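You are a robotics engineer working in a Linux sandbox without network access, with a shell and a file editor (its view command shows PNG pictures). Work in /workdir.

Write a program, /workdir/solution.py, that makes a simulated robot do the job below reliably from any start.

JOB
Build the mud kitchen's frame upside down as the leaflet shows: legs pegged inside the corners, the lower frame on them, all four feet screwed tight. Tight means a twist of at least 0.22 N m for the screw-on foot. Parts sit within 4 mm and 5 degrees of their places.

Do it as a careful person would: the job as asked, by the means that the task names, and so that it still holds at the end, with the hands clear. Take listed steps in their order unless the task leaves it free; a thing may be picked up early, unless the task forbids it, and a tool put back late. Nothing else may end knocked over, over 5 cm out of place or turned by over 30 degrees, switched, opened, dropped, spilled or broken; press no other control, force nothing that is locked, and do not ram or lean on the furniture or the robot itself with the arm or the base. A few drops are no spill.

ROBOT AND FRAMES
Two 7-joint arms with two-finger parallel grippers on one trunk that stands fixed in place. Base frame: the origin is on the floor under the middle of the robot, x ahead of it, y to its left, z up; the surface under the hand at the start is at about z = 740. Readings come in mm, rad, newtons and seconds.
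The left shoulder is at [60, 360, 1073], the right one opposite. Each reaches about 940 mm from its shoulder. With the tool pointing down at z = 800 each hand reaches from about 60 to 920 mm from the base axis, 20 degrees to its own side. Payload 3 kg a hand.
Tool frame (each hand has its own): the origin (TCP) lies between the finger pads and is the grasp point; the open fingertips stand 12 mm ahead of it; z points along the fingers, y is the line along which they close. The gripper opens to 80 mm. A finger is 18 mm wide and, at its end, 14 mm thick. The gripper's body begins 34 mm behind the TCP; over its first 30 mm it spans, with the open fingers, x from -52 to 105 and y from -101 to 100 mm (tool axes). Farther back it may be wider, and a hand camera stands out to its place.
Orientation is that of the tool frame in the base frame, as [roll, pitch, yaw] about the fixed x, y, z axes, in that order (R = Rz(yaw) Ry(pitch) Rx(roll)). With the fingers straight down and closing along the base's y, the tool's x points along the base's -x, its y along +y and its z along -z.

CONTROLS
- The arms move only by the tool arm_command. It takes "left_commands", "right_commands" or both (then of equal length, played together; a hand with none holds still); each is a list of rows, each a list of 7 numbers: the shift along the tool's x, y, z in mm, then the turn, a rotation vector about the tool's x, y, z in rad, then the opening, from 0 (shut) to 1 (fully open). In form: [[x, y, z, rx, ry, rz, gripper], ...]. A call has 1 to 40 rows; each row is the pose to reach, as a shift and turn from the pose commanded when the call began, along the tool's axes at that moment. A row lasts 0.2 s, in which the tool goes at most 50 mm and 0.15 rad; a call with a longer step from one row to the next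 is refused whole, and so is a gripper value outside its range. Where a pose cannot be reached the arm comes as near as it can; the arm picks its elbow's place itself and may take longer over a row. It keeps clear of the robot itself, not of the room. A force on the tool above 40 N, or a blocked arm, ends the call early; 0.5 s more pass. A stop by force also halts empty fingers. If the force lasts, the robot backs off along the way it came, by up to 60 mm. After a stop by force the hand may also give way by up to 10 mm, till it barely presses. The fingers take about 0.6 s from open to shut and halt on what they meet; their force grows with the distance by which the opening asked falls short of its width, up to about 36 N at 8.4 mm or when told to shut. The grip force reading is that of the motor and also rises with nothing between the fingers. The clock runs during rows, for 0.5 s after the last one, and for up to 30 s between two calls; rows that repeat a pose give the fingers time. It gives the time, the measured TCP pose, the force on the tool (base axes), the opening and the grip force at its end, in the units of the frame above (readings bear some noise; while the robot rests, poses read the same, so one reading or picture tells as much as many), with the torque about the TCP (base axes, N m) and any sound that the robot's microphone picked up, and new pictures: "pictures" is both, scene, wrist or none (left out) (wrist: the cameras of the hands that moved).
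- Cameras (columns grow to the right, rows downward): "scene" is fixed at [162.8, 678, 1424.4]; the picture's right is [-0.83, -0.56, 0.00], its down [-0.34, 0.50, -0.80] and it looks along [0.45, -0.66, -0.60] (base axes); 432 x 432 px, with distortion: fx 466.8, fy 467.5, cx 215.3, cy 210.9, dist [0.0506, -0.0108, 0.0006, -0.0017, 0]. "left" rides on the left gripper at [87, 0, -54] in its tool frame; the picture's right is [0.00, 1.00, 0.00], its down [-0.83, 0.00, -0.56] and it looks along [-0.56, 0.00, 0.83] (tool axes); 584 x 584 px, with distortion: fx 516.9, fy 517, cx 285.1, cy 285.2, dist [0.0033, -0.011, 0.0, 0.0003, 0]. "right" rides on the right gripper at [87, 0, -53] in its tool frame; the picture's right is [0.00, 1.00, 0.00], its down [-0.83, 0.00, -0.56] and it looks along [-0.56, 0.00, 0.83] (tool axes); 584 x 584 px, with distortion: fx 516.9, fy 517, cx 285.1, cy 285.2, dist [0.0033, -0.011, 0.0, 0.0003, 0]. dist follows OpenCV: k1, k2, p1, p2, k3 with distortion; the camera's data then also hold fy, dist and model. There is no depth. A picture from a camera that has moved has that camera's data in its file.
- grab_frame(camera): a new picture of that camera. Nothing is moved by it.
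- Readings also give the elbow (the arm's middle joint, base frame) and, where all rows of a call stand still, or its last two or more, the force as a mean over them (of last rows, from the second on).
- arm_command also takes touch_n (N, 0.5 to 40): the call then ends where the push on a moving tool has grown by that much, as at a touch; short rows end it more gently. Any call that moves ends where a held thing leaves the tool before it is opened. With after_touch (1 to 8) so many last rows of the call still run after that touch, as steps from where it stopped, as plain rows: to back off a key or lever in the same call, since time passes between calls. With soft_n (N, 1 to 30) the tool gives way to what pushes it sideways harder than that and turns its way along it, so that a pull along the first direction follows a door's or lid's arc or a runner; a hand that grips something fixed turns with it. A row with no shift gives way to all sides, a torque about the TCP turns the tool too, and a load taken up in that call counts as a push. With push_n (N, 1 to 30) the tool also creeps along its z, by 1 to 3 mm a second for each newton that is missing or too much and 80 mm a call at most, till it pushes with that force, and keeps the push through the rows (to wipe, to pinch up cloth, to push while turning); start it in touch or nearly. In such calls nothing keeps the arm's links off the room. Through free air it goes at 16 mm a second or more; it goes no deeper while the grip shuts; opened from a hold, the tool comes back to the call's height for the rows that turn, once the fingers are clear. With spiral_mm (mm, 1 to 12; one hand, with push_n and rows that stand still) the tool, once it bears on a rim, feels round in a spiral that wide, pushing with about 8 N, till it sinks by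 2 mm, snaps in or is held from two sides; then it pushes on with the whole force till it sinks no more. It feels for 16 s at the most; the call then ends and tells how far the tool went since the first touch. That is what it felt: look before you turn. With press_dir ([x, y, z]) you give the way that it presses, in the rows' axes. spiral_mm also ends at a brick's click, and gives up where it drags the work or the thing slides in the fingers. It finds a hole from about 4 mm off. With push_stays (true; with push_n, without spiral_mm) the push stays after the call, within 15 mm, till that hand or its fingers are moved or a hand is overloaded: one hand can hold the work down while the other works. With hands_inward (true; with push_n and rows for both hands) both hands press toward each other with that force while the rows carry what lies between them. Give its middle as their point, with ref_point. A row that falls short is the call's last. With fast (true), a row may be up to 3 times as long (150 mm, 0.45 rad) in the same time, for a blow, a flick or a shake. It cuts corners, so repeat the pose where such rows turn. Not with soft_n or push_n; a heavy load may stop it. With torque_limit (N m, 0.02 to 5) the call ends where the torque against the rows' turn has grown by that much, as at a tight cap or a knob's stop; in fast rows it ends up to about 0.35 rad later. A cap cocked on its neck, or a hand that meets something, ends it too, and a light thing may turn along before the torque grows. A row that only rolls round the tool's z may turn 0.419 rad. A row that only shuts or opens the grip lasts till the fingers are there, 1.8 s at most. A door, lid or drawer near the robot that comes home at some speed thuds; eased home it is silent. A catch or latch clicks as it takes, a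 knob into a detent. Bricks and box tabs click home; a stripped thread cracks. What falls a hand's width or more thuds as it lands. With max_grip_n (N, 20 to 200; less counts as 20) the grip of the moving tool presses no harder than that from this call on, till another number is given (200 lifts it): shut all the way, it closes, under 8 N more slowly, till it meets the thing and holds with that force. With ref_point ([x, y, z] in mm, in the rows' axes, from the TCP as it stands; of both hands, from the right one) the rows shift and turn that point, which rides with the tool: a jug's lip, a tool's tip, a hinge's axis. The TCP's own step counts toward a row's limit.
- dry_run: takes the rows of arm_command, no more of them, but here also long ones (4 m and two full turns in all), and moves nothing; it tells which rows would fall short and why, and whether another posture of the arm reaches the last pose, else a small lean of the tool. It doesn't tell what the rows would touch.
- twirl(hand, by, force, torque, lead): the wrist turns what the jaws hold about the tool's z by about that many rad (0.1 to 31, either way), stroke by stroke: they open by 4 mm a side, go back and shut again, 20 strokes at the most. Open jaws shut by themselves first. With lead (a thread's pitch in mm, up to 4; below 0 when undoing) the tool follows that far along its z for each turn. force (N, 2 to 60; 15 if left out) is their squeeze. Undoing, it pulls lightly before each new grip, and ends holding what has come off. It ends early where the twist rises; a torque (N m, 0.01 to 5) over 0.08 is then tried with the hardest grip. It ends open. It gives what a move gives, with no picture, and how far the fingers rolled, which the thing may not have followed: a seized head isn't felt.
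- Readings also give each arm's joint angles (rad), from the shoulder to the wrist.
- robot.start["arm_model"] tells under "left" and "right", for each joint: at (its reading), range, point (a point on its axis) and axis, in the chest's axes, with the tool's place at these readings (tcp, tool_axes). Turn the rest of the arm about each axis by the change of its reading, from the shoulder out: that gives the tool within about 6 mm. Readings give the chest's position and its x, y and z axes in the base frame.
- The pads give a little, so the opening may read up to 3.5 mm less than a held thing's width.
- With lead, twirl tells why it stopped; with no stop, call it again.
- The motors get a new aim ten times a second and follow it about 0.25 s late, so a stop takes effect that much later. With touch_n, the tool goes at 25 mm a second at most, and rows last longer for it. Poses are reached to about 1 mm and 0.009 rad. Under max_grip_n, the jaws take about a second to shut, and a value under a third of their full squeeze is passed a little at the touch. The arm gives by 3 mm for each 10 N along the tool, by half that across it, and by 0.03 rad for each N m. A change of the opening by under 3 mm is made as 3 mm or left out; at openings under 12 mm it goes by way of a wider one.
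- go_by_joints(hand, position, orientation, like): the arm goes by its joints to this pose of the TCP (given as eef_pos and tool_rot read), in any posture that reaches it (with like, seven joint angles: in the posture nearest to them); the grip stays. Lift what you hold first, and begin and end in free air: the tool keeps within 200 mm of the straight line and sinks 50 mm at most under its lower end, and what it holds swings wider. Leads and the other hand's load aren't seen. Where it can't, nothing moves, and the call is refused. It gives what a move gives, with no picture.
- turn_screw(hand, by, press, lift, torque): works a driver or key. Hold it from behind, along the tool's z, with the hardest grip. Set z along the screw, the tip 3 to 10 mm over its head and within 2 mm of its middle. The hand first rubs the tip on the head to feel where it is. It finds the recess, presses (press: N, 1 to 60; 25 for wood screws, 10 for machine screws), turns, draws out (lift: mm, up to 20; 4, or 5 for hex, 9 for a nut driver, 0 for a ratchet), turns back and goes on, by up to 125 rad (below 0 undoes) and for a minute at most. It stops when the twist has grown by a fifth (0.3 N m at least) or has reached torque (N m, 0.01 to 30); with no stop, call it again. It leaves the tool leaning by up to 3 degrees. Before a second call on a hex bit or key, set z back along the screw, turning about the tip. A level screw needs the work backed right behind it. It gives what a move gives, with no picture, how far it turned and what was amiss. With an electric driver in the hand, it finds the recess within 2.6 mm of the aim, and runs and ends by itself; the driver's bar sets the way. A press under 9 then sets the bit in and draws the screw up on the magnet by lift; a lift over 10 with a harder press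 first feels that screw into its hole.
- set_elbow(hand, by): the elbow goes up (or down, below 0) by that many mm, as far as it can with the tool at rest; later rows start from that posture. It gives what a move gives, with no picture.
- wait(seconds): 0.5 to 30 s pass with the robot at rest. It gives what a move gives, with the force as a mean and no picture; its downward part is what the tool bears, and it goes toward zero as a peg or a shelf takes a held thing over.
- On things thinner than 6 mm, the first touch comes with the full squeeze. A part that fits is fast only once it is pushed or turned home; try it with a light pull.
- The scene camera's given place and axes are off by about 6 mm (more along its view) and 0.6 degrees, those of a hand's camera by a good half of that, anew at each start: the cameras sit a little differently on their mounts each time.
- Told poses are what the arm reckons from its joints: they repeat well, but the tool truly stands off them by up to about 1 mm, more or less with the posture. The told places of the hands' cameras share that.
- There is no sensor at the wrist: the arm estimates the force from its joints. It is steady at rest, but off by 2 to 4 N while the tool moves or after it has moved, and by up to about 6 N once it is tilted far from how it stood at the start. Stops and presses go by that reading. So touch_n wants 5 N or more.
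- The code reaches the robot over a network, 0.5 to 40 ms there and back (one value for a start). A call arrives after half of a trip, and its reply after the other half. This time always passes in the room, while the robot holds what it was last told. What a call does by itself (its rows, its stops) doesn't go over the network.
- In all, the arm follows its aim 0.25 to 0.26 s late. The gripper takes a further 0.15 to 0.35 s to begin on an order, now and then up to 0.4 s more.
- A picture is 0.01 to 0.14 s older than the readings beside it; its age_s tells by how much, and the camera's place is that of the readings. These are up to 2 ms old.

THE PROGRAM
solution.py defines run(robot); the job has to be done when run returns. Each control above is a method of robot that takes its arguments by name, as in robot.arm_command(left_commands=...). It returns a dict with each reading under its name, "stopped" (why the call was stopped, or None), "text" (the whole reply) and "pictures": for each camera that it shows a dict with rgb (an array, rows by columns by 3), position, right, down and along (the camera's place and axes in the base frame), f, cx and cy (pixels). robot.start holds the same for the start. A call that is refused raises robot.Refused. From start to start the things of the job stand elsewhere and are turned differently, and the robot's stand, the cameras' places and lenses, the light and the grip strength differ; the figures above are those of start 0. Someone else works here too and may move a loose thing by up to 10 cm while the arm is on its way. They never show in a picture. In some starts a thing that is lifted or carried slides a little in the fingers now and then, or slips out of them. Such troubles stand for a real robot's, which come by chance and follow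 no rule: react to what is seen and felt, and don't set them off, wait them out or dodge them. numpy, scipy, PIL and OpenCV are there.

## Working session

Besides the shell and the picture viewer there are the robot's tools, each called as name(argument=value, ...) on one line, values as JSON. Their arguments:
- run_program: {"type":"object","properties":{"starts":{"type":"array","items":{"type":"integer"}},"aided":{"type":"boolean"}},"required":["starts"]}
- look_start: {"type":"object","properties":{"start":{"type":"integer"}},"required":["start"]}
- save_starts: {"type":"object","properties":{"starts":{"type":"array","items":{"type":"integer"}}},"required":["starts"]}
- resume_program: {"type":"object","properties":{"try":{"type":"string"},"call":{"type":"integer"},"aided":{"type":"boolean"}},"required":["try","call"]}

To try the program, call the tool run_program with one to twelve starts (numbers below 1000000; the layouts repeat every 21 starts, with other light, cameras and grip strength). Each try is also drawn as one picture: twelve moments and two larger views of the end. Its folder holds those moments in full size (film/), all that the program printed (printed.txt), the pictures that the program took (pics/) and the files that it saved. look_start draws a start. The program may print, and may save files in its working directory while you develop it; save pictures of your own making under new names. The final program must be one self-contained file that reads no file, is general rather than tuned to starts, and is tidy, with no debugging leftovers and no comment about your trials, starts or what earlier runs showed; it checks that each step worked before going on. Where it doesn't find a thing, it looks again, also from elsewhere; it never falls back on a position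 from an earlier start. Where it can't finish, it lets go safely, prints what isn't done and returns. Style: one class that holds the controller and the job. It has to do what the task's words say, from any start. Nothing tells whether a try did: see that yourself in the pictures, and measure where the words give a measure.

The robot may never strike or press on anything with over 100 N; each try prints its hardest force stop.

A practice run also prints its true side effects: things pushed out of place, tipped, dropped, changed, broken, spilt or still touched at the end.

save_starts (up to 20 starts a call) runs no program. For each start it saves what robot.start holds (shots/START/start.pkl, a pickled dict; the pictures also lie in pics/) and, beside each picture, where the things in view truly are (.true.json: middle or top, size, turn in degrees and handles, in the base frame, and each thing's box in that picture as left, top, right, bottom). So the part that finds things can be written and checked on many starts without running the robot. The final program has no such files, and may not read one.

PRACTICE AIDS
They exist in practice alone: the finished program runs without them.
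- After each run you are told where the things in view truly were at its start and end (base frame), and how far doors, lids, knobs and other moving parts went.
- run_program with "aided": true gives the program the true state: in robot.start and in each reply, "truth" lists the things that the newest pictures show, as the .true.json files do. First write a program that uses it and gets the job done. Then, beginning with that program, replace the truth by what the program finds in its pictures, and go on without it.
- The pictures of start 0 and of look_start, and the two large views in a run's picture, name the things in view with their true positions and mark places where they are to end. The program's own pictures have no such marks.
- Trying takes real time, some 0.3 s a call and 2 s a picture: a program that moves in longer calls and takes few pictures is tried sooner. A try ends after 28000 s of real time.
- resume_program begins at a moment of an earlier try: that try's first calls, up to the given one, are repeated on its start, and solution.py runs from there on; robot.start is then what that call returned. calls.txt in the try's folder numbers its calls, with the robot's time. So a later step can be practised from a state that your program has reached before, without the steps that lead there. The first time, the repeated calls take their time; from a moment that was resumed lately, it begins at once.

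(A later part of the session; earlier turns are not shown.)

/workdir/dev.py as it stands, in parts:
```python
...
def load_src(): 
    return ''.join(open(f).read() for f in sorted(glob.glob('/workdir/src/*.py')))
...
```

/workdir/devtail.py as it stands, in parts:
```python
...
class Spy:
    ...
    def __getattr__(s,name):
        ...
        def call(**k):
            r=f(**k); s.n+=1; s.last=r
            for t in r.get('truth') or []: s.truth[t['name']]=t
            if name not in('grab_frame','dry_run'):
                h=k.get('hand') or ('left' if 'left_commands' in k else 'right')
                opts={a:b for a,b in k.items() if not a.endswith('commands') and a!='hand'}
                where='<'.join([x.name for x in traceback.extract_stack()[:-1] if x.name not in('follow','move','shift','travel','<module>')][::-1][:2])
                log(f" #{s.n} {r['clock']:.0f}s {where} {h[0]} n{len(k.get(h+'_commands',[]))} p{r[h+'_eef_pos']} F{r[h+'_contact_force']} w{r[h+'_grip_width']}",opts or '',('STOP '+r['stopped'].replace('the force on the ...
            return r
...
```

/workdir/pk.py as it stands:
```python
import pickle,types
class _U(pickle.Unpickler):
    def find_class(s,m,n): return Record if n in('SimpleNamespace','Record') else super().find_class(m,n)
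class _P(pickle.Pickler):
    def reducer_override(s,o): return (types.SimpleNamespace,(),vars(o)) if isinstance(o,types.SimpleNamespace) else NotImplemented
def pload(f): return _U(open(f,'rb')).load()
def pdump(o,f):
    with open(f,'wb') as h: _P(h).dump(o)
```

```bash
cd /workdir/runs; f() { grep -v "    fit foot" | sed -E 's/the force on the tool/F/; s/; the commanded.*//; s/F changed by as much as was asked//; s/\((right|left) hand\)//' | cut -c1-190; }; grep -n -E "PICK foot|SETBACK|INSPECT foot" 023_start3/log.txt | tail -12;  awk '/#68[0-9] /,/#706 /' 023_start3/log.txt | f | head -40; grep -n -E "PICK foot|SETBACK|INSPECT foot" 023_start7/log.txt | tail -14; grep -h "tighten<fit_foot . n0" 023_start*/log.txt | f
```

```text
879:INSPECT foot [-148.5  -88.5  198. ] [ 1.61 -0.16 -1.53] [0.17 0.02 0.01] 0.9298245614035088
881:PICK foot right [ 688.29 -572.6   740.06] tilt 0 ease 30
959:INSPECT foot [-148.5   88.5  198. ] [-0.4  -1.92 -0.07] [ 0.07 -0.15  0.  ] 0.9310344827586207
961:PICK foot left [749.85 238.63 740.01] tilt 0 ease 30
998:INSPECT foot [148.5  88.5 198. ] [ 2.36  0.   -1.23] [ 0.    0.13 -0.01] 0.19402985074626866
1000:PICK foot left [815.46 262.46 740.06] tilt 0 ease 29
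1077:INSPECT foot [148.5 -88.5 198. ] [-2.57  0.74 -0.66] [-0.05 -0.06  0.01] 0.8813559322033898
1179:SETBACK 867 a foot is missing fit_next
1280:SETBACK 965 a foot is missing fit_next
1381:SETBACK 1063 a foot is missing fit_next
1482:SETBACK 1161 a foot is missing fit_next
1583:SETBACK 1259 a foot is missing fit_next
 #680 1040s pick<pick l n2 p[750.7, 239.0, 774.9] F[-0.1, -1.8, 0.5] w49.6   
 #681 1041s pick<pick l n2 p[750.0, 239.5, 755.7] F[-1.2, -0.5, 0.1] w49.6 {'touch_n': 12}  
 #682 1043s set_jaws<pick l n1 p[749.9, 239.4, 755.7] F[-1.2, -0.5, 0.1] w32.8 {'max_grip_n': 200}  
 #683 1044s pick<pick l n3 p[750.3, 238.9, 787.5] F[0.8, -1.1, -0.3] w32.8   
 #684 look l check_load<pick<pick
 #685 1049s go<bring l n17 p[528.6, 110.7, 985.5] F[0.1, -0.2, -0.4] w32.8   
 #686 look l check_load<bring<fit_foot
    stud [519.46  69.76 948.57] [1.75 1.75 0.  ]
 #687 1050s carry<catches l n2 p[519.1, 68.2, 976.4] F[0.7, -1.1, -0.7] w32.8   
 #688 1050s carry<catches l n1 p[519.1, 68.2, 967.2] F[-0.7, 0.0, 0.1] w32.8   
 #689 1052s carry<catches l n5 p[519.6, 68.5, 960.9] F[-0.3, 0.8, -0.3] w32.8 {'touch_n': 5} STOP row 5 : 
 #690 1053s catches<<genexpr> l n1 p[519.2, 68.3, 961.3] F[0.4, 1.8, -2.0] w32.8   
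 #691 1054s catches<<genexpr> l n4 p[519.1, 68.0, 963.6] F[-0.5, -0.3, -1.4] w32.8 {'touch_n': 6} STOP row 3 : 
 #692 1055s set_jaws<fit_foot l n1 p[519.1, 68.1, 963.5] F[-0.5, -0.4, -0.8] w44.7   
 #693 1056s fit_foot<fit_next l n1 p[519.7, 69.0, 958.4] F[0.2, -0.5, 0.4] w44.7   SOUND [('heard', 'thud, thud')]
 #694 1056s roll<fit_foot l n1 p[519.8, 69.1, 958.5] F[0.8, -1.0, -0.7] w44.7   
 #695 1058s set_jaws<fit_foot l n1 p[519.6, 68.9, 958.4] F[0.3, -1.3, -0.5] w6.3 {'max_grip_n': 20}  
 #696 1061s roll<fit_foot l n13 p[519.2, 68.4, 961.5] F[0.0, -0.7, 5.2] w0.0 {'torque_limit': 0.2} STOP row 6 : the torque grew by the amount asked
 #697 1063s set_jaws<fit_foot l n1 p[519.1, 68.4, 961.6] F[0.0, -1.1, -0.4] w44.9   
 #698 1064s set_jaws<tighten l n1 p[519.1, 68.4, 961.6] F[-0.1, -1.1, -0.4] w0.0 {'max_grip_n': 200}  
 #699 1066s tighten<fit_foot l n0 p[519.1, 68.4, 961.6] F[-0.4, -1.3, 0.1] w0.0 {'by': 12.0, 'lead': 1.25, 'force': 20, 'torque': 0.38} STOP the jaws are shut, and hold nothing 
 #700 1068s set_jaws<tighten l n1 p[519.1, 68.4, 961.6] F[-0.3, -1.3, 0.0] w54.8   
 #701 1069s tighten<fit_foot l n3 p[518.8, 68.7, 1011.3] F[-0.6, -1.0, -1.1] w54.8   
 #702 1070s look_at<inspect l n4 p[457.3, 102.8, 1115.9] F[0.7, -0.9, -0.4] w79.8   
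 #703 look l look_at<inspect<inspect
    fit frame [569.68 -96.15 739.88] d[0.63 1.3  0.01] r[-0.   -0.    0.01] q0.88 n245
INSPECT foot [148.5  88.5 198. ] [ 2.36  0.   -1.23] [ 0.    0.13 -0.01] 0.19402985074626866
STATE 703
PICK foot left [815.46 262.46 740.06] tilt 0 ease 29
 #704 1074s go<hover l n11 p[791.3, 266.1, 865.1] F[-0.1, -1.0, -0.8] w50.0   
 #705 look l hover<pick<pick
 #706 1075s go<pick l n2 p[815.7, 262.6, 794.8] F[-0.1, 0.0, -0.7] w50.0   
89:PICK foot left [788.81 309.   740.  ] tilt 15 ease 9
138:PICK foot right [ 851.99 -178.43  740.2 ] tilt 15 ease 14
652:PICK foot right [ 809.73 -481.42  739.98] tilt 0 ease 30
693:INSPECT foot [-148.5  -88.5  198. ] [ 0.98  0.89 -1.05] [-0.04  0.   -0.  ] 0.9152542372881356
695:PICK foot left [779.85 359.12 739.99] tilt 0 ease 30
777:SETBACK 524 the foot doesn't catch on its stud fit_next>fit_foot
825:PICK foot right [ 482.39 -210.49  740.01] tilt 0 ease 30
940:SETBACK 669 the foot doesn't catch on its stud fit_next>fit_foot
988:PICK foot left [779.79 358.05 739.99] tilt 0 ease 30
1064:INSPECT foot [148.5 -88.5 198. ] [-2.1   1.05 -0.88] [ 0.01 -0.07 -0.01] 0.8392857142857143
1066:PICK foot right [ 483.2  -210.    739.99] tilt 0 ease 17
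1172:INSPECT foot [-148.5   88.5  198. ] [ 0.81 -1.85 -0.85] [ 0.25 -0.05  0.02] 0.8833333333333333
1174:PICK foot left [698.85 348.61 740.08] tilt 0 ease 15
1288:INSPECT foot [148.5  88.5 198. ] [-1.52 -0.85 -0.83] [-0.05 -0.04  0.02] 0.8448275862068966
 #605 891s tighten<fit_foot r n0 p[621.5, -261.6, 953.6] F[1.0, -2.2, -2.5] w50.0 {'by': 12.0, 'lead': 1.25, 'force': 20, 'torque': 0.38} STOP the twist at the wrist rose to the torque asked
 #671 1028s tighten<fit_foot r n0 p[450.3, -221.0, 952.4] F[1.1, -1.5, -3.2] w50.8 {'by': 12.0, 'lead': 1.25, 'force': 20, 'torque': 0.38} STOP the twist at the wrist rose to the torque aske
 #699 1066s tighten<fit_foot l n0 p[519.1, 68.4, 961.6] F[-0.4, -1.3, 0.1] w0.0 {'by': 12.0, 'lead': 1.25, 'force': 20, 'torque': 0.38} STOP the jaws are shut, and hold nothing 
 #764 1212s tighten<fit_foot l n0 p[690.2, 25.2, 951.8] F[0.0, -0.8, -1.2] w51.7 {'by': 12.0, 'lead': 1.25, 'force': 20, 'torque': 0.38} STOP the twist at the wrist rose to the torque asked 
 #545 868s tighten<fit_foot r n0 p[568.8, -53.4, 953.3] F[1.2, 1.0, 1.2] w50.8 {'by': 12.0, 'lead': 1.25, 'force': 20, 'torque': 0.38} STOP the twist at the wrist rose to the torque asked fo
 #904 1363s tighten<fit_foot r n0 p[736.1, -85.4, 954.8] F[-0.8, 0.5, 2.9] w51.5 {'by': 12.0, 'lead': 1.25, 'force': 20, 'torque': 0.38}  
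 #905 1402s tighten<fit_foot r n0 p[736.4, -86.0, 953.9] F[1.4, 0.7, 1.3] w51.8 {'by': 12.0, 'lead': 1.25, 'force': 20, 'torque': 0.38} STOP the twist at the wrist rose to the torque asked f
 #966 1518s tighten<fit_foot l n0 p[791.9, 206.6, 955.7] F[0.0, 0.0, -0.4] w51.5 {'by': 12.0, 'lead': 1.25, 'force': 20, 'torque': 0.38}  
 #967 1562s tighten<fit_foot l n0 p[790.6, 208.2, 954.1] F[-0.2, 0.8, -0.6] w51.5 {'by': 12.0, 'lead': 1.25, 'force': 20, 'torque': 0.38}  
 #968 1612s tighten<fit_foot l n0 p[791.7, 207.1, 953.2] F[-0.7, -0.1, -0.4] w51.8 {'by': 12.0, 'lead': 1.25, 'force': 20, 'torque': 0.38} STOP the twist at the wrist rose to the torque aske
 #1163 1895s tighten<fit_foot l n0 p[613.8, 236.8, 954.0] F[-0.8, 0.3, -0.7] w50.8 {'by': 12.0, 'lead': 1.25, 'force': 20, 'torque': 0.38}  
 #1164 1945s tighten<fit_foot l n0 p[613.5, 237.3, 951.6] F[-0.6, -0.4, -0.9] w50.0 {'by': 12.0, 'lead': 1.25, 'force': 20, 'torque': 0.38} STOP the twist at the wrist rose to the torque ask
 #540 838s tighten<fit_foot l n0 p[689.0, 228.3, 952.0] F[1.4, 0.3, -0.2] w51.2 {'by': 12.0, 'lead': 1.25, 'force': 20, 'torque': 0.38}  
 #541 867s tighten<fit_foot l n0 p[689.8, 228.6, 951.2] F[0.9, 1.1, -2.5] w50.7 {'by': 12.0, 'lead': 1.25, 'force': 20, 'torque': 0.38} STOP the twist at the wrist rose to the torque asked f
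 #590 991s tighten<fit_foot r n0 p[512.7, -69.3, 954.1] F[-1.6, 1.3, 0.1] w51.5 {'by': 12.0, 'lead': 1.25, 'force': 20, 'torque': 0.38}  
 #591 1021s tighten<fit_foot r n0 p[514.3, -70.3, 953.3] F[-0.6, 1.9, -2.4] w51.2 {'by': 12.0, 'lead': 1.25, 'force': 20, 'torque': 0.38} STOP the twist at the wrist rose to the torque asked
 #657 1164s tighten<fit_foot l n0 p[514.4, 226.7, 952.2] F[0.9, 0.5, -1.1] w50.7 {'by': 12.0, 'lead': 1.25, 'force': 20, 'torque': 0.38} STOP the twist at the wrist rose to the torque asked 
 #724 1296s tighten<fit_foot r n0 p[692.1, -67.4, 955.2] F[-0.1, -0.4, -0.4] w50.7 {'by': 12.0, 'lead': 1.25, 'force': 20, 'torque': 0.38}  
 #725 1351s tighten<fit_foot r n0 p[691.1, -68.0, 952.4] F[-0.6, 0.6, -0.6] w50.7 {'by': 12.0, 'lead': 1.25, 'force': 20, 'torque': 0.38}  
 #726 1388s tighten<fit_foot r n0 p[690.7, -68.5, 952.4] F[-1.8, -1.2, 0.1] w50.7 {'by': 12.0, 'lead': 1.25, 'force': 20, 'torque': 0.38} STOP the twist at the wrist rose to the torque asked
 #448 698s tighten<fit_foot r n0 p[631.8, -149.8, 958.7] F[0.8, 0.0, 0.7] w51.3 {'by': 12.0, 'lead': 1.25, 'force': 20, 'torque': 0.38}  
 #449 742s tighten<fit_foot r n0 p[631.5, -150.1, 956.9] F[-0.1, -1.0, 0.6] w51.3 {'by': 12.0, 'lead': 1.25, 'force': 20, 'torque': 0.38}  
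 #450 794s tighten<fit_foot r n0 p[631.7, -151.1, 954.6] F[-0.3, 1.1, 0.0] w51.0 {'by': 12.0, 'lead': 1.25, 'force': 20, 'torque': 0.38}  
 #451 827s tighten<fit_foot r n0 p[631.9, -150.6, 954.3] F[-1.0, -0.5, 0.2] w51.0 {'by': 12.0, 'lead': 1.25, 'force': 20, 'torque': 0.38} STOP the twist at the wrist rose to the torque asked
 #768 1259s tighten<fit_foot l n0 p[730.3, 125.7, 955.1] F[1.0, -0.4, -2.0] w49.7 {'by': 12.0, 'lead': 1.25, 'force': 20, 'torque': 0.38}  
 #769 1312s tighten<fit_foot l n0 p[730.6, 125.5, 956.7] F[-1.4, -0.1, -1.4] w50.8 {'by': 12.0, 'lead': 1.25, 'force': 20, 'torque': 0.38}  
 #770 1356s tighten<fit_foot l n0 p[730.5, 126.0, 956.6] F[-0.2, 1.4, 1.3] w50.8 {'by': 12.0, 'lead': 1.25, 'force': 20, 'torque': 0.38}  
 #771 1408s tighten<fit_foot l n0 p[730.5, 126.7, 956.1] F[-1.5, 0.0, -0.9] w50.8 {'by': 12.0, 'lead': 1.25, 'force': 20, 'torque': 0.38}  
 #772 1460s tighten<fit_foot l n0 p[731.0, 126.9, 957.0] F[0.7, 0.3, -1.0] w50.8 {'by': 12.0, 'lead': 1.25, 'force': 20, 'torque': 0.38}  
 #862 1625s tighten<fit_foot r n0 p[463.1, -88.7, 952.4] F[-1.5, 1.3, 0.2] w51.0 {'by': 12.0, 'lead': 1.25, 'force': 20, 'torque': 0.38}  
 #863 1658s tighten<fit_foot r n0 p[463.6, -89.3, 951.6] F[-0.2, 2.5, 1.6] w50.5 {'by': 12.0, 'lead': 1.25, 'force': 20, 'torque': 0.38} STOP the twist at the wrist rose to the torque asked 
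 #962 1824s tighten<fit_foot l n0 p[565.8, 187.9, 951.7] F[-0.9, 0.7, -1.4] w52.1 {'by': 12.0, 'lead': 1.25, 'force': 20, 'torque': 0.38} STOP the twist at the wrist rose to the torque asked
 #501 764s tighten<fit_foot r n0 p[486.4, -130.7, 955.0] F[-0.5, 0.6, 2.1] w51.3 {'by': 12.0, 'lead': 1.25, 'force': 20, 'torque': 0.38}  
 #502 818s tighten<fit_foot r n0 p[487.1, -129.4, 953.7] F[-0.2, 0.5, 1.7] w51.9 {'by': 12.0, 'lead': 1.25, 'force': 20, 'torque': 0.38} STOP the twist at the wrist rose to the torque asked 
 #695 1102s tighten<fit_foot r n0 p[660.9, -161.6, 956.4] F[-0.6, 1.8, 0.8] w50.7 {'by': 12.0, 'lead': 1.25, 'force': 20, 'torque': 0.38}  
 #696 1156s tighten<fit_foot r n0 p[660.9, -161.5, 954.9] F[0.6, 0.1, 1.2] w50.8 {'by': 12.0, 'lead': 1.25, 'force': 20, 'torque': 0.38}  
 #697 1195s tighten<fit_foot r n0 p[661.3, -161.3, 953.8] F[-0.5, 0.4, 2.1] w51.0 {'by': 12.0, 'lead': 1.25, 'force': 20, 'torque': 0.38} STOP the twist at the wrist rose to the torque asked
 #791 1369s tighten<fit_foot l n0 p[536.7, 161.5, 951.9] F[-2.6, -1.8, 0.3] w50.8 {'by': 12.0, 'lead': 1.25, 'force': 20, 'torque': 0.38} STOP the twist at the wrist rose to the torque asked
 #490 762s tighten<fit_foot r n0 p[653.0, -156.0, 955.8] F[-1.5, 0.6, -0.5] w50.8 {'by': 12.0, 'lead': 1.25, 'force': 20, 'torque': 0.38}  
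 #491 813s tighten<fit_foot r n0 p[653.4, -155.5, 953.8] F[-0.3, -0.7, 0.8] w50.8 {'by': 12.0, 'lead': 1.25, 'force': 20, 'torque': 0.38}  
 #492 852s tighten<fit_foot r n0 p[653.3, -154.7, 952.1] F[-1.0, 1.4, 0.2] w50.8 {'by': 12.0, 'lead': 1.25, 'force': 20, 'torque': 0.38} STOP the twist at the wrist rose to the torque asked 
 #525 950s tighten<fit_foot r n0 p[478.1, -151.4, 955.1] F[-0.5, -1.4, 0.0] w51.1 {'by': 12.0, 'lead': 1.25, 'force': 20, 'torque': 0.38}  
 #526 1000s tighten<fit_foot r n0 p[477.4, -152.6, 953.6] F[-0.8, 0.9, 1.0] w51.1 {'by': 12.0, 'lead': 1.25, 'force': 20, 'torque': 0.38}  
 #527 1024s tighten<fit_foot r n0 p[477.7, -152.5, 952.7] F[0.3, 0.9, -0.2] w50.4 {'by': 12.0, 'lead': 1.25, 'force': 20, 'torque': 0.38} STOP the twist at the wrist rose to the torque asked
 #626 1188s tighten<fit_foot l n0 p[659.8, 140.2, 951.1] F[0.2, 1.6, -0.7] w51.5 {'by': 12.0, 'lead': 1.25, 'force': 20, 'torque': 0.38} STOP the twist at the wrist rose to the torque asked 
 #836 1487s tighten<fit_foot l n0 p[482.2, 142.2, 951.9] F[-1.0, 0.5, -0.4] w51.8 {'by': 12.0, 'lead': 1.25, 'force': 20, 'torque': 0.38} STOP the twist at the wrist rose to the torque asked
```

```bash
cd /workdir/runs; f() { grep -v "    fit foot" | sed -E 's/the force on the tool/F/; s/; the commanded.*//; s/F changed by as much as was asked//; s/\((right|left) hand\)//' | cut -c1-170; }; sed -n 988,1064p 023_start7/log.txt | f | tail -62; ls 023_start7 | grep -v pkl; grep -h SOUND 023_start*/log.txt | f | cut -c1-200
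```

```text
 #719 1145s pick<pick l n3 p[781.5, 358.4, 787.1] F[-0.9, 0.3, -1.1] w32.7   
 #720 look l check_load<pick<pick
 #721 1150s go<bring l n20 p[732.8, 173.8, 985.6] F[-1.3, 1.1, -1.5] w32.7   
 #722 look l check_load<bring<fit_foot
    stud [731.13 128.55 948.52] [-0.5  0.5  0. ]
 #723 1151s carry<catches l n2 p[731.6, 129.5, 975.5] F[-0.9, 0.5, -0.8] w32.4   
 #724 1152s carry<catches l n1 p[732.6, 129.0, 967.1] F[-0.1, 0.0, -0.8] w32.4   
 #725 1154s carry<catches l n6 p[732.0, 129.3, 960.9] F[-0.5, 2.0, -0.7] w32.4 {'touch_n': 5} STOP row 6 : 
 #726 1154s catches<<genexpr> l n1 p[731.9, 129.2, 961.0] F[-0.5, 1.8, -2.8] w32.4   
 #727 1156s catches<<genexpr> l n4 p[731.9, 128.9, 968.6] F[0.8, 0.6, -1.0] w32.4 {'touch_n': 6}  
 #728 1157s fit_foot<fit_next l n3 p[731.9, 128.7, 988.6] F[-0.2, 0.8, -1.8] w32.4   
 #729 1158s go<bring l n2 p[733.3, 174.4, 985.3] F[0.2, 1.1, -1.5] w32.4   
 #730 look l check_load<bring<fit_foot
    stud [731.13 127.3  948.52] [ 0.   -1.25  0.  ]
 #731 1159s carry<catches l n2 p[731.6, 128.3, 976.2] F[-0.4, 1.3, -1.5] w32.4   
 #732 1159s carry<catches l n1 p[731.4, 128.2, 967.4] F[-1.0, 0.9, 0.1] w32.4   
 #733 1161s carry<catches l n6 p[732.3, 128.9, 960.8] F[0.2, -0.7, 0.0] w32.4 {'touch_n': 5} STOP row 6 : 
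 #734 1162s catches<<genexpr> l n1 p[731.8, 128.0, 960.9] F[0.3, 0.1, -2.3] w32.4   
 #735 1163s catches<<genexpr> l n4 p[732.2, 127.5, 968.3] F[-1.4, -0.4, -0.7] w32.4 {'touch_n': 6}  
 #736 1164s carry<catches l n1 p[731.4, 125.5, 975.9] F[0.0, 0.4, -2.0] w32.4   
 #737 1165s carry<catches l n1 p[731.7, 126.4, 966.6] F[-1.0, -0.2, -2.5] w32.4   
 #738 1166s carry<catches l n5 p[731.6, 126.9, 961.1] F[0.7, 2.2, 0.2] w32.4 {'touch_n': 5} STOP row 5 : 
 #739 1167s catches<<genexpr> l n1 p[731.6, 126.5, 961.6] F[1.1, 3.5, 0.1] w32.4   
 #740 1168s catches<<genexpr> l n4 p[731.2, 126.3, 963.3] F[-1.2, -0.5, -1.5] w32.4 {'touch_n': 6} STOP row 3 : 
 #741 1170s set_jaws<fit_foot l n1 p[731.4, 126.2, 963.1] F[-1.1, -0.8, -1.3] w44.6   
 #742 1170s fit_foot<fit_next l n1 p[731.0, 125.9, 958.5] F[0.5, 0.4, 0.9] w44.6   
 #743 1171s roll<fit_foot l n1 p[730.7, 125.9, 959.0] F[-0.1, -0.5, -0.6] w44.6   
 #744 1172s set_jaws<fit_foot l n1 p[730.9, 125.7, 958.5] F[-1.8, 0.1, -0.5] w33.2 {'max_grip_n': 20}  
 #745 1178s roll<fit_foot l n13 p[731.1, 125.7, 958.9] F[-1.3, 0.5, 0.4] w33.2 {'torque_limit': 0.2}  
 #746 1179s set_jaws<fit_foot l n1 p[731.1, 125.8, 958.9] F[-1.4, 0.6, 0.5] w45.1   
 #747 1179s fit_foot<fit_next l n1 p[731.3, 125.8, 958.0] F[-0.4, 0.7, 0.7] w45.1   
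 #748 1182s roll<fit_foot l n13 p[731.0, 125.3, 957.8] F[-0.1, 0.1, -0.2] w45.1   
 #749 1184s set_jaws<fit_foot l n1 p[731.3, 125.7, 957.5] F[-1.0, 0.0, 0.4] w33.2 {'max_grip_n': 20}  
 #750 1187s roll<fit_foot l n13 p[731.6, 125.4, 957.7] F[0.6, -0.6, 0.8] w33.2 {'torque_limit': 0.2}  
 #751 1188s set_jaws<fit_foot l n1 p[731.3, 125.5, 957.8] F[-0.1, -0.1, 0.3] w45.1   
 #752 1189s fit_foot<fit_next l n1 p[730.7, 126.7, 956.3] F[1.2, -0.8, -0.5] w45.1   
 #753 1192s roll<fit_foot l n13 p[730.6, 126.5, 956.4] F[-1.0, 1.3, -0.9] w45.1   
 #754 1193s set_jaws<fit_foot l n1 p[730.5, 126.7, 956.7] F[-0.5, 0.2, -1.0] w33.5 {'max_grip_n': 20}  
 #755 1196s roll<fit_foot l n13 p[731.5, 126.2, 957.0] F[-0.3, 0.4, -0.7] w33.2 {'torque_limit': 0.2}  
 #756 1198s set_jaws<fit_foot l n1 p[731.5, 126.3, 956.8] F[0.5, 0.4, 0.7] w45.4   
 #757 1198s fit_foot<fit_next l n1 p[730.6, 125.8, 955.5] F[-1.0, 0.1, -0.3] w45.4   
 #758 1202s roll<fit_foot l n13 p[730.3, 126.6, 955.4] F[0.5, 1.0, -0.8] w45.4   
 #759 1203s set_jaws<fit_foot l n1 p[730.4, 126.3, 955.3] F[-0.2, 0.4, -0.5] w32.7 {'max_grip_n': 20}  
 #760 1206s roll<fit_foot l n13 p[731.1, 125.8, 955.6] F[0.7, -1.8, -0.8] w32.9 {'torque_limit': 0.2}  
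 #761 1207s set_jaws<fit_foot l n1 p[731.1, 126.1, 956.0] F[-0.3, 0.3, -2.5] w44.8   
 #762 1208s fit_foot<fit_next l n1 p[731.1, 125.9, 953.9] F[0.8, 1.1, -0.7] w44.8   
 #763 1211s roll<fit_foot l n13 p[731.0, 125.9, 954.0] F[-0.3, -0.1, -1.5] w44.8   
 #764 1212s set_jaws<fit_foot l n1 p[730.9, 125.8, 954.0] F[-0.9, 0.0, -1.1] w32.7 {'max_grip_n': 20}  
 #765 1213s roll<fit_foot l n13 p[730.9, 125.5, 953.8] F[0.3, -0.4, -0.9] w32.7 {'torque_limit': 0.2} STOP row 3 : the torque grew by the amount asked
 #766 1214s set_jaws<fit_foot l n1 p[730.9, 125.6, 953.8] F[0.7, 0.3, -1.6] w44.6   
 #767 1216s set_jaws<tighten l n1 p[730.9, 125.7, 953.7] F[0.6, 0.3, -1.7] w32.4 {'max_grip_n': 200}  
 #768 1259s tighten<fit_foot l n0 p[730.3, 125.7, 955.1] F[1.0, -0.4, -2.0] w49.7 {'by': 12.0, 'lead': 1.25, 'force': 20, 'torque': 0.38}  
 #769 1312s tighten<fit_foot l n0 p[730.6, 125.5, 956.7] F[-1.4, -0.1, -1.4] w50.8 {'by': 12.0, 'lead': 1.25, 'force': 20, 'torque': 0.38}  
 #770 1356s tighten<fit_foot l n0 p[730.5, 126.0, 956.6] F[-0.2, 1.4, 1.3] w50.8 {'by': 12.0, 'lead': 1.25, 'force': 20, 'torque': 0.38}  
 #771 1408s tighten<fit_foot l n0 p[730.5, 126.7, 956.1] F[-1.5, 0.0, -0.9] w50.8 {'by': 12.0, 'lead': 1.25, 'force': 20, 'torque': 0.38}  
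 #772 1460s tighten<fit_foot l n0 p[731.0, 126.9, 957.0] F[0.7, 0.3, -1.0] w50.8 {'by': 12.0, 'lead': 1.25, 'force': 20, 'torque': 0.38}  
 #773 1461s set_jaws<tighten l n1 p[731.0, 126.9, 957.0] F[0.6, 0.4, -1.0] w54.8   
 #774 1462s tighten<fit_foot l n3 p[731.5, 127.2, 1006.9] F[-0.5, 1.1, -0.7] w54.8   
 #775 1463s look_at<inspect l n4 p[767.4, 190.3, 1114.5] F[-1.9, -1.0, -1.6] w79.9   
 #776 look l look_at<inspect<inspect
    fit frame [596.55  17.62 739.53] d[-1.18 -1.13  0.03] r[ 0.    0.01 -0.33] q0.90 n287
INSPECT foot [148.5 -88.5 198. ] [-2.1   1.05 -0.88] [ 0.01 -0.07 -0.01] 0.8392857142857143
calls.txt
film
film.png
log.txt
pics
printed.txt
solution.py
 #693 1056s fit_foot<fit_next l n1 p[519.7, 69.0, 958.4] F[0.2, -0.5, 0.4] w44.7   SOUND [('heard', 'thud, thud')]
```

```bash
cd /workdir; python3 - <<'E'
exec(open('dev.py').read()); exec(load_src())
rec,parts,mount=pload('runs/023_start7/v0776.pkl')
for t in rec['truth']: print(t)
E
grep -n "push_n" runs/01*/solution.py | tail -5
```

```text
{'name': 'upturned top frame', 'centre': [597.0, 19.0, 773.0], 'size': [360.0, 240.0, 66.0], 'yaw': 70.0, 'tilt': 0, 'foot_top_z': [740.0, 806.0]}
{'name': 'pine leg', 'centre': [566.0, 188.0, 849.0], 'size': [30.0, 30.0, 199.0], 'yaw': 70.0, 'tilt': 0, 'foot_top_z': [750.0, 949.0]}
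{'name': 'red locking peg', 'centre': [572.0, 206.0, 780.0], 'size': [22.0, 22.0, 83.0], 'yaw': 151.0, 'tilt': 92, 'foot_top_z': [765.0, 795.0]}
{'name': 'pine leg', 'centre': [629.0, -151.0, 850.0], 'size': [30.0, 30.0, 199.0], 'yaw': 68.0, 'tilt': 0, 'foot_top_z': [750.0, 949.0]}
{'name': 'red locking peg', 'centre': [622.0, -168.0, 780.0], 'size': [22.0, 22.0, 83.0], 'yaw': 151.0, 'tilt': 92, 'foot_top_z': [765.0, 795.0]}
{'name': 'pine leg', 'centre': [463.0, -90.0, 849.0], 'size': [30.0, 30.0, 199.0], 'yaw': -110.0, 'tilt': 0, 'foot_top_z': [750.0, 949.0]}
{'name': 'red locking peg', 'centre': [456.0, -108.0, 780.0], 'size': [22.0, 22.0, 83.0], 'yaw': 152.0, 'tilt': 92, 'foot_top_z': [765.0, 795.0]}
{'name': 'pine leg', 'centre': [732.0, 127.0, 849.0], 'size': [30.0, 30.0, 199.0], 'yaw': -111.0, 'tilt': 0, 'foot_top_z': [750.0, 949.0]}
{'name': 'red locking peg', 'centre': [738.0, 144.0, 780.0], 'size': [22.0, 22.0, 83.0], 'yaw': 149.0, 'tilt': 92, 'foot_top_z': [765.0, 795.0]}
{'name': 'long lower rail', 'centre': [514.0, 49.0, 929.0], 'size': [327.0, 30.0, 18.0], 'yaw': -110.0, 'tilt': 0, 'foot_top_z': [920.0, 938.0]}
{'name': 'short lower rail', 'centre': [649.0, 158.0, 929.0], 'size': [207.0, 30.0, 18.0], 'yaw': -21.0, 'tilt': 0, 'foot_top_z': [920.0, 938.0]}
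{'name': 'long lower rail', 'centre': [680.0, -12.0, 929.0], 'size': [327.0, 30.0, 18.0], 'yaw': 70.0, 'tilt': 0, 'foot_top_z': [920.0, 938.0]}
{'name': 'short lower rail', 'centre': [546.0, -120.0, 929.0], 'size': [207.0, 30.0, 18.0], 'yaw': -20.0, 'tilt': 0, 'foot_top_z': [920.0, 938.0]}
{'name': 'screw-on foot', 'centre': [731.0, 127.0, 948.0], 'size': [34.0, 34.0, 21.0], 'yaw': -100.0, 'tilt': 0, 'foot_top_z': [938.0, 959.0]}
{'name': 'screw-on foot', 'centre': [629.0, -151.0, 948.0], 'size': [34.0, 34.0, 21.0], 'yaw': -79.0, 'tilt': 0, 'foot_top_z': [938.0, 959.0]}
{'name': 'screw-on foot', 'centre': [482.0, -210.0, 750.0], 'size': [34.0, 34.0, 21.0], 'yaw': 64.0, 'tilt': 0, 'foot_top_z': [740.0, 761.0]}
runs/017_start0/solution.py:708:        cmd([[0,0,0,0,0,0,0]]*8,push_n=5)
runs/017_start0/solution.py:714:    cmd(roll(5.3,0),push_n=4,max_grip_n=20,torque_limit=.2); truth(b,h,'foot')
```

```bash
cd /workdir; python3 - <<'E'
exec(open('dev.py').read()); exec(load_src())
for f in sorted(glob.glob('runs/023_start7/v*.pkl'))[-36:]:
    rec,parts,mount=pload(f)
    print(f[-8:-4],[(t['centre'],t['yaw'],t['tilt']) for t in rec['truth'] if 'foot' in t['name']])
E
sed -n 700,725p runs/017_start0/solution.py; cat runs/023_start7/printed.txt | tail; sed -n 765,773p runs/023_start7/calls.txt | cut -c1-400
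```

```text
0708 [([779.0, 359.0, 750.0], 151.0, 0), ([629.0, -151.0, 948.0], -79.0, 0), ([482.0, -210.0, 750.0], 64.0, 0)]
0710 [([779.0, 359.0, 750.0], 151.0, 0), ([629.0, -151.0, 948.0], -79.0, 0), ([482.0, -210.0, 750.0], 64.0, 0)]
0712 [([779.0, 359.0, 750.0], 151.0, 0), ([629.0, -151.0, 948.0], -79.0, 0), ([482.0, -210.0, 750.0], 64.0, 0)]
0714 [([779.0, 359.0, 750.0], 151.0, 0), ([629.0, -151.0, 948.0], -79.0, 0), ([482.0, -210.0, 750.0], 64.0, 0)]
0720 [([779.0, 359.0, 782.0], 151.0, 0), ([629.0, -151.0, 948.0], -79.0, 0), ([482.0, -210.0, 750.0], 64.0, 0)]
0722 [([732.0, 172.0, 981.0], -106.0, 0), ([629.0, -151.0, 948.0], -79.0, 0), ([482.0, -210.0, 750.0], 64.0, 0)]
0730 [([733.0, 172.0, 981.0], -105.0, 0), ([629.0, -151.0, 948.0], -79.0, 0), ([482.0, -210.0, 750.0], 64.0, 0)]
0776 [([731.0, 127.0, 948.0], -100.0, 0), ([629.0, -151.0, 948.0], -79.0, 0), ([482.0, -210.0, 750.0], 64.0, 0)]
0779 [([731.0, 127.0, 948.0], -100.0, 0), ([629.0, -151.0, 948.0], -79.0, 0), ([482.0, -210.0, 750.0], 64.0, 0)]
0785 [([731.0, 127.0, 948.0], -100.0, 0), ([629.0, -151.0, 948.0], -79.0, 0), ([482.0, -209.0, 783.0], 64.0, 0)]
0788 [([731.0, 127.0, 948.0], -100.0, 0), ([629.0, -151.0, 948.0], -79.0, 0), ([433.0, -125.0, 981.0], -126.0, 0)]
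0796 [([731.0, 127.0, 948.0], -100.0, 0), ([629.0, -151.0, 948.0], -79.0, 0), ([436.0, -125.0, 981.0], -126.0, 0)]
0824 [([731.0, 127.0, 948.0], -99.0, 0), ([629.0, -151.0, 948.0], -79.0, 0), ([435.0, -125.0, 981.0], -126.0, 0)]
0867 [([731.0, 127.0, 948.0], -99.0, 0), ([628.0, -151.0, 948.0], -79.0, 0), ([463.0, -90.0, 948.0], -130.0, 0)]
0870 [([731.0, 127.0, 948.0], -99.0, 0), ([628.0, -151.0, 948.0], -79.0, 0), ([463.0, -90.0, 948.0], -130.0, 0)]
0876 [([731.0, 127.0, 948.0], -99.0, 0), ([628.0, -151.0, 948.0], -79.0, 0), ([463.0, -90.0, 948.0], -130.0, 0)]
0878 [([731.0, 127.0, 948.0], -99.0, 0), ([628.0, -151.0, 948.0], -79.0, 0), ([463.0, -90.0, 948.0], -130.0, 0)]
0886 [([731.0, 127.0, 948.0], -99.0, 0), ([628.0, -151.0, 948.0], -79.0, 0), ([463.0, -90.0, 948.0], -130.0, 0)]
0914 [([731.0, 127.0, 953.0], -99.0, 0), ([628.0, -151.0, 948.0], -79.0, 0), ([463.0, -90.0, 948.0], -131.0, 0)]
0966 [([731.0, 127.0, 953.0], -99.0, 0), ([628.0, -151.0, 948.0], -79.0, 0), ([463.0, -90.0, 948.0], -130.0, 0)]
0969 [([731.0, 127.0, 953.0], -99.0, 0), ([628.0, -151.0, 948.0], -79.0, 0), ([463.0, -90.0, 948.0], -130.0, 0)]
0971 [([731.0, 127.0, 953.0], -99.0, 0), ([628.0, -151.0, 948.0], -79.0, 0), ([463.0, -90.0, 948.0], -130.0, 0)]
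0973 [([731.0, 127.0, 953.0], -99.0, 0), ([628.0, -151.0, 948.0], -79.0, 0), ([463.0, -90.0, 948.0], -130.0, 0)]
0975 [([731.0, 127.0, 953.0], -99.0, 0), ([628.0, -151.0, 948.0], -79.0, 0), ([463.0, -90.0, 948.0], -130.0, 0)]
0977 [([731.0, 127.0, 953.0], -99.0, 0), ([628.0, -151.0, 948.0], -79.0, 0), ([463.0, -90.0, 948.0], -130.0, 0)]
0979 [([731.0, 127.0, 953.0], -99.0, 0), ([628.0, -151.0, 948.0], -79.0, 0), ([463.0, -90.0, 948.0], -130.0, 0)]
0981 [([731.0, 127.0, 953.0], -99.0, 0), ([628.0, -151.0, 948.0], -79.0, 0), ([463.0, -90.0, 948.0], -130.0, 0)]
0983 [([731.0, 127.0, 953.0], -99.0, 0), ([628.0, -151.0, 948.0], -79.0, 0), ([463.0, -90.0, 948.0], -130.0, 0)]
0985 [([731.0, 127.0, 953.0], -99.0, 0), ([628.0, -151.0, 948.0], -79.0, 0), ([463.0, -90.0, 948.0], -130.0, 0)]
0987 [([731.0, 127.0, 953.0], -99.0, 0), ([628.0, -151.0, 948.0], -79.0, 0), ([463.0, -90.0, 948.0], -130.0, 0)]
0989 [([731.0, 127.0, 953.0], -99.0, 0), ([628.0, -151.0, 948.0], -79.0, 0), ([463.0, -90.0, 948.0], -130.0, 0)]
0991 [([731.0, 127.0, 953.0], -99.0, 0), ([628.0, -151.0, 948.0], -79.0, 0), ([463.0, -90.0, 948.0], -130.0, 0)]
0993 [([731.0, 127.0, 953.0], -99.0, 0), ([628.0, -151.0, 948.0], -79.0, 0), ([463.0, -90.0, 948.0], -130.0, 0)]
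0995 [([731.0, 127.0, 953.0], -99.0, 0), ([628.0, -151.0, 948.0], -79.0, 0), ([463.0, -90.0, 948.0], -130.0, 0)]
0997 [([731.0, 127.0, 953.0], -99.0, 0), ([628.0, -151.0, 948.0], -79.0, 0), ([463.0, -90.0, 948.0], -130.0, 0)]
0999 [([731.0, 127.0, 953.0], -99.0, 0), ([628.0, -151.0, 948.0], -79.0, 0), ([463.0, -90.0, 948.0], -130.0, 0)]
        r=b.robot.arm_command(right_commands=rows,**k); b.take(r); print('   foot',foot.p-tip,'q7',r['right_joint angles'][6]); return r
    def roll(a,g,z=0,a0=0): n=int(abs(a-a0)/.41)+1; return [[0,0,z*(i+1)/n,0,0,a0+(a-a0)*(i+1)/n,g] for i in range(n)]
    print(b.now['right_joint angles'])
    cmd([[0,0,0,0,0,.1,0]])
    q=b.now['right_joint angles'][6]
    b.robot.verbose=1
    for e in ((2,0),(0,3),(-3,0),(0,-4)):
        b.move(h,b.tool(h)[0]+tip+[*e,2]-foot.p,step=5); print(e,foot.p-tip)
        cmd([[0,0,0,0,0,0,0]]*8,push_n=5)
        b.shift(h,8*Z,step=4)
    b.robot.verbose=2
    cmd(roll(-3.45-q,0))
    b.move(h,b.tool(h)[0]+tip+[0,0,1]-foot.p,step=5)
    t=time.time()
    cmd(roll(5.3,0),push_n=4,max_grip_n=20,torque_limit=.2); truth(b,h,'foot')
    for k in range(9):
        cmd([[0,0,0,0,0,0,.55]]+roll(-3.45-b.now['right_joint angles'][6],.55,1.05))
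        r=cmd([[0,0,0,0,0,0,0]]+roll(5.3,0),torque_limit=.2)
        if r['stopped']: break
    print(time.time()-t); truth(b,h,'foot')
    r=b.robot.twirl(hand=h,by=4.,lead=1.25,force=20,torque=.4); b.take(r); truth(b,h,'foot');print(time.time()-t)
setback: the foot doesn't catch on its stud
setback: the foot doesn't catch on its stud
seated 16 clock 1877 real 2712
765 1213.4 s arm_command
766 1214.5 s arm_command
767 1216.2 s arm_command
768 1258.8 s twirl
769 1312.0 s twirl
770 1355.5 s twirl
771 1407.8 s twirl
772 1460.0 s twirl
773 1460.9 s arm_command
```

```bash
cd /workdir; python3 - <<'E'
exec(open('dev.py').read()); exec(load_src())
for n in (886,914,966):
    rec,parts,mount=pload(f'runs/023_start7/v{n:04d}.pkl')
    print(n,[(t['name'][:9],t['centre'],t['tilt']) for t in rec['truth'] if np.hypot(t['centre'][0]-731,t['centre'][1]-127)<160])
E
ls runs/023_start7/film; f() { grep -v "    fit foot" | sed -E 's/the force on the tool/F/; s/; the commanded.*//; s/F changed by as much as was asked//; s/\((right|left) hand\)//' | cut -c1-150; }; awk '/#886 /,/#914 /' runs/023_start7/log.txt | f
```

```text
886 [('pine leg', [731.0, 127.0, 849.0], 0), ('red locki', [738.0, 144.0, 780.0], 92), ('short low', [648.0, 158.0, 929.0], 0), ('long lowe', [679.0, -12.0, 929.0], 0), ('screw-on ', [731.0, 127.0, 948.0], 0)]
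914 [('pine leg', [731.0, 127.0, 850.0], 0), ('red locki', [738.0, 144.0, 780.0], 92), ('short low', [649.0, 157.0, 929.0], 0), ('long lowe', [680.0, -12.0, 929.0], 0), ('screw-on ', [731.0, 127.0, 953.0], 0)]
966 [('pine leg', [731.0, 127.0, 849.0], 0), ('red locki', [738.0, 144.0, 780.0], 92), ('short low', [648.0, 157.0, 929.0], 0), ('long lowe', [679.0, -13.0, 929.0], 0), ('screw-on ', [731.0, 127.0, 953.0], 0)]
00_0s.png
01_41s.png
02_117s.png
03_171s.png
04_276s.png
05_386s.png
06_593s.png
07_882s.png
08_1085s.png
09_1312s.png
10_1658s.png
11_1877s.png
 #886 look l check_load<bring<fit_foot
    stud [564.66 188.86 948.31] [ 0.25 -0.5   0.  ]
 #887 1689s carry<catches l n2 p[565.2, 188.2, 975.0] F[-0.1, 0.0, 0.2] w32.4   
 #888 1690s carry<catches l n1 p[565.4, 188.8, 966.1] F[-0.1, 0.4, -0.9] w32.4   
 #889 1691s carry<catches l n6 p[565.5, 189.1, 960.4] F[-2.0, -0.5, 0.1] w32.4 {'touch_n': 5} STOP row 5 : 
 #890 1692s catches<<genexpr> l n1 p[565.1, 188.4, 960.6] F[-0.6, 1.2, -3.1] w32.4   
 #891 1694s catches<<genexpr> l n4 p[565.6, 188.6, 968.4] F[-1.1, -0.3, -1.5] w32.4 {'touch_n': 6}  
 #892 1694s carry<catches l n1 p[564.9, 186.4, 974.6] F[-0.1, 0.4, -2.7] w32.4   
 #893 1695s carry<catches l n1 p[564.8, 186.3, 965.8] F[-0.5, 0.6, -2.4] w32.4   
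 #894 1696s carry<catches l n5 p[566.2, 186.0, 963.9] F[-0.9, 1.2, -1.5] w32.4 {'touch_n': 5} STOP row 4 : 
 #895 1697s catches<<genexpr> l n1 p[565.9, 186.1, 964.7] F[0.3, 1.5, -1.2] w32.4   
 #896 1699s catches<<genexpr> l n4 p[565.7, 186.3, 972.2] F[-1.0, 0.7, -0.8] w32.4 {'touch_n': 6}  
 #897 1700s carry<catches l n1 p[565.7, 190.5, 974.7] F[-0.8, 0.4, -1.6] w32.4   
 #898 1700s carry<catches l n1 p[565.8, 191.1, 965.8] F[-1.6, 1.3, -1.6] w32.4   
 #899 1702s carry<catches l n5 p[565.0, 190.4, 960.4] F[-0.1, -0.1, -1.6] w32.4 {'touch_n': 5} STOP row 5 : 
 #900 1702s catches<<genexpr> l n1 p[564.9, 190.5, 960.5] F[-0.2, 0.1, -3.4] w32.4   
 #901 1704s catches<<genexpr> l n4 p[565.2, 190.3, 968.3] F[-0.3, 0.3, -2.3] w32.4 {'touch_n': 6}  
 #902 1705s carry<catches l n1 p[563.0, 189.3, 974.7] F[0.2, 1.1, -0.5] w32.4   
 #903 1705s carry<catches l n1 p[563.5, 188.5, 966.3] F[-2.1, -0.2, -0.8] w32.4   
 #904 1707s carry<catches l n6 p[563.9, 188.7, 960.7] F[0.6, 0.7, -1.9] w32.4 {'touch_n': 5} STOP row 6 : 
 #905 1708s catches<<genexpr> l n1 p[563.8, 188.7, 960.8] F[0.1, 0.7, -3.8] w32.4   
 #906 1709s catches<<genexpr> l n4 p[563.7, 188.7, 968.4] F[-1.4, -0.5, -1.4] w32.4 {'touch_n': 6}  
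 #907 1710s carry<catches l n1 p[566.6, 188.9, 974.7] F[0.6, 0.2, -0.6] w32.4   
 #908 1711s carry<catches l n1 p[568.9, 188.1, 966.7] F[-2.7, -0.7, -1.4] w32.4   
 #909 1712s carry<catches l n6 p[567.3, 188.5, 960.9] F[0.6, 1.1, -0.6] w32.4 {'touch_n': 5} STOP row 5 : 
 #910 1713s catches<<genexpr> l n1 p[567.2, 188.5, 961.1] F[0.7, 0.8, -2.7] w32.4   
 #911 1714s catches<<genexpr> l n4 p[568.2, 188.1, 968.8] F[-0.1, 0.1, -1.1] w32.4 {'touch_n': 6}  
 #912 1716s fit_foot<fit_next l n3 p[568.0, 188.0, 988.7] F[0.5, -1.0, -2.6] w32.4   
 #913 1716s go<bring l n2 p[566.4, 233.5, 985.2] F[-0.9, -0.2, -0.6] w32.4   
 #914 look l check_load<bring<fit_foot
```

```bash
cd /workdir; cat > tmp/exphead.py <<'E'
import numpy as np
np.set_printoptions(precision=2,suppress=True,linewidth=170)
class E:
    def __init__(s,robot,h): s.r=robot; s.h=h; s.now=robot.start; s.S={'left':-1,'right':1}[h]
    def say(s,tag,r):
        s.now=r; h=s.h
        print(tag,'p',r[h+'_eef_pos'],'F',r[h+'_contact_force'],'T',r[h+'_ft_torque'],'w',r[h+'_grip_width'],(r['stopped'] or '')[:50],r.get('heard',''))
        return r['stopped']
    def cmd(s,tag,rows,**k): return s.say(tag,s.r.arm_command(**{s.h+'_commands':rows},**k))
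    def roll(s,tag,a,g,z=0,step=.41,**k):
        n=int(abs(a)/step)+1; return s.cmd(tag,[[0,0,z*(i+1)/n,0,0,a*(i+1)/n,g/80] for i in range(n)],**k)
    def q(s): return s.S*s.now[s.h+'_joint angles'][6]
    def z(s): return s.now[s.h+'_eef_pos'][2]
    def down(s,tag,d,g,n=1,**k): return s.cmd(tag,[[0,0,d*(i+1)/n,0,0,0,g/80] for i in range(n)],**k)
    def truth(s):
        r=s.r.grab_frame(camera=s.h); p=s.now[s.h+'_eef_pos']
        t=min((t for t in r['truth'] if 'foot' in t['name']),key=lambda t:np.linalg.norm(np.subtract(t['centre'],p)))
        print('    TRUTH',t['centre'],t['yaw'],t['tilt'])
E
cat tmp/exphead.py - > solution.py <<'E'
def run(robot):
    e=E(robot,'left'); e.truth(); print(e.q()); q0=e.q()
    e.down('open',0,45); e.truth()
    e.down('down',e.z()-958.5,45)
    for k in range(6):
        e.down('shut',0,0,max_grip_n=20); e.truth()
        e.roll('roll',5.3,0); e.truth()
        e.down('open',0,45); e.truth()
        e.roll('back',q0-e.q(),45,1.05)
    r=robot.twirl(hand='left',by=12.,lead=1.25,force=20,torque=.38); print(r['text']); e.say('twirl',r); e.truth()
E
```

```text
(no output)
```

resume_program(try="023_start7", call=740, aided=true)

```text
start 7: the program ran to its end; ended at 1276 s after 48 calls; force stops 0; side effects: none; picture: runs/024_start7/film.png
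truly, at the start (base frame, mm): upturned top frame middle [615.0, 69.0, 773.0], turned 11.0 degrees; pine leg middle [568.0, 313.0, 839.0], turned -43.0 degrees; red locking peg middle [393.0, 309.0, 751.0], turned -17.0 degrees; pine leg middle [747.0, -135.0, 839.0], turned -1.0 degrees; red locking peg middle [550.0, -214.0, 751.0], turned -19.0 degrees; pine leg middle [611.0, -162.0, 839.0], turned -148.0 degrees; red locking peg middle [437.0, -254.0, 751.0], turned 11.0 degrees; pine leg middle [655.0, 292.0, 839.0], turned 3.0 degrees; red locking peg middle [441.0, 294.0, 751.0], turned -21.0 degrees; long lower rail middle [608.0, 566.0, 749.0], turned 1.0 degrees; short lower rail middle [516.0, 449.0, 749.0], turned 0.0 degrees; long lower rail middle [580.0, -485.0, 749.0], turned 29.0 degrees; short lower rail middle [588.0, -343.0, 749.0], turned 9.0 degrees; screw-on foot middle [788.0, 309.0, 750.0], turned 62.0 degrees; screw-on foot middle [851.0, -178.0, 750.0], turned 90.0 degrees; screw-on foot middle [459.0, -142.0, 750.0], turned 77.0 degrees
truly, at the end (base frame, mm): upturned top frame middle [596.0, 15.0, 773.0], turned 69.0 degrees; pine leg middle [566.0, 185.0, 849.0], turned 69.0 degrees; red locking peg middle [572.0, 202.0, 780.0], turned 151.0 degrees; pine leg middle [626.0, -155.0, 850.0], turned 67.0 degrees; red locking peg middle [619.0, -172.0, 780.0], turned 151.0 degrees; pine leg middle [461.0, -93.0, 849.0], turned -111.0 degrees; pine leg middle [731.0, 122.0, 850.0], turned -112.0 degrees; red locking peg middle [738.0, 139.0, 780.0], turned 148.0 degrees; long lower rail middle [513.0, 46.0, 929.0], turned -111.0 degrees; short lower rail middle [648.0, 153.0, 929.0], turned -21.0 degrees; long lower rail middle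 [678.0, -17.0, 929.0], turned 69.0 degrees; short lower rail middle [544.0, -124.0, 929.0], turned -21.0 degrees; screw-on foot middle [482.0, -210.0, 750.0], turned 64.0 degrees; screw-on foot middle [698.0, 350.0, 750.0], turned 164.0 degrees; leaflet middle [944.0, 81.0, 873.0], turned -93.0 degrees
] -79.0 0
open p [731.3, 125.9, 956.6] F [-0.7, -0.2, -0.8] T [0.25, -0.01, -0.32] w 44.8  
    TRUTH [628.0, -151.0, 948.0] -79.0 0
back p [731.1, 126.5, 954.4] F [-1.1, 0.5, -0.5] T [0.09, -0.08, 0.04] w 44.8  
shut p [731.1, 126.0, 955.3] F [-0.1, 0.1, 0.6] T [0.12, -0.15, 0.02] w 6.5  
    TRUTH [628.0, -151.0, 948.0] -79.0 0
roll p [731.1, 125.5, 955.8] F [-0.1, 1.1, 0.3] T [-0.05, 0.09, -0.17] w 6.5  
    TRUTH [628.0, -152.0, 948.0] -79.0 0
open p [731.5, 125.9, 954.6] F [0.7, 2.2, 0.5] T [-0.01, -0.01, 0.06] w 44.6  
    TRUTH [628.0, -151.0, 948.0] -79.0 0
back p [731.6, 125.8, 954.0] F [-0.3, 1.1, -0.3] T [-0.04, -0.06, -0.12] w 44.6  
shut p [731.4, 125.7, 953.6] F [-0.3, 0.2, -1.2] T [0.08, -0.25, 0.02] w 6.5  
    TRUTH [629.0, -151.0, 948.0] -79.0 0
roll p [731.5, 125.5, 954.4] F [-1.3, 2.2, -0.8] T [-0.03, -0.11, -0.07] w 6.2  
    TRUTH [628.0, -152.0, 948.0] -80.0 0
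open p [731.4, 126.2, 954.2] F [-1.7, 0.8, 0.0] T [0.32, -0.24, -0.23] w 45.4  
    TRUTH [628.0, -151.0, 948.0] -79.0 0
back p [731.6, 125.7, 953.4] F [-1.5, -1.4, 0.0] T [0.47, -0.07, -0.11] w 45.4  
shut p [731.6, 126.0, 953.3] F [-1.6, -0.8, 0.7] T [0.37, -0.13, 0.06] w 6.5  
    TRUTH [628.0, -151.0, 948.0] -79.0 0
roll p [730.7, 124.4, 953.7] F [-2.5, -3.4, -0.1] T [-0.02, -0.2, 0.05] w 6.5  
    TRUTH [626.0, -155.0, 949.0] -80.0 0
open p [730.8, 124.1, 953.7] F [-0.3, 0.4, -1.2] T [-0.06, -0.06, -0.02] w 44.6  
    TRUTH [626.0, -155.0, 948.0] -80.0 0
back p [731.6, 125.9, 951.8] F [-0.8, -0.5, 0.7] T [0.03, -0.16, -0.06] w 44.6  
clock: 1275.5
left_eef_pos: [731.4, 122.8, 951.2]
left_tool_rot: [3.141, 0.0, 1.201]
left_contact_force: [-0.4, 0.1, -2.4]
left_mean force: [-0.33, 0.32, -2.15]
left_ft_torque: [0.33, -0.14, -0.19]
left_grip_width: 13.8
left_finger_force: 0.0
left_joint angles: [-0.197, 0.757, 0.721, 1.459, -0.527, 1.124, -1.323]
left_elbow: [328.0, 358.0, 1260.1]
right_eef_pos: [399.4, -599.6, 1201.6]
right_tool_rot: [3.138, -0.002, -2.615]
right_contact_force: [-0.3, 0.9, 0.3]
right_mean force: [-0.37, 0.66, 0.29]
right_ft_torque: [-0.07, -0.01, -0.13]
right_grip_width: 79.9
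right_finger_force: 0.1
right_joint angles: [-0.979, -0.478, 0.293, 2.194, 0.134, 1.412, -1.267]
right_elbow: [38.0, -283.8, 1390.1]
chest position: [0.1, -0.1, 1072.9]
chest axes: [[1.0, 0.0, 0.0], [0.0, 1.0, 0.0], [0.0, 0.0, 1.0]]
fingers rolled: 12.008
strokes: 5
twirl p [731.4, 122.8, 951.2] F [-0.4, 0.1, -2.4] T [0.33, -0.14, -0.19] w 13.8  
    TRUTH [626.0, -155.0, 948.0] -80.0 0
```

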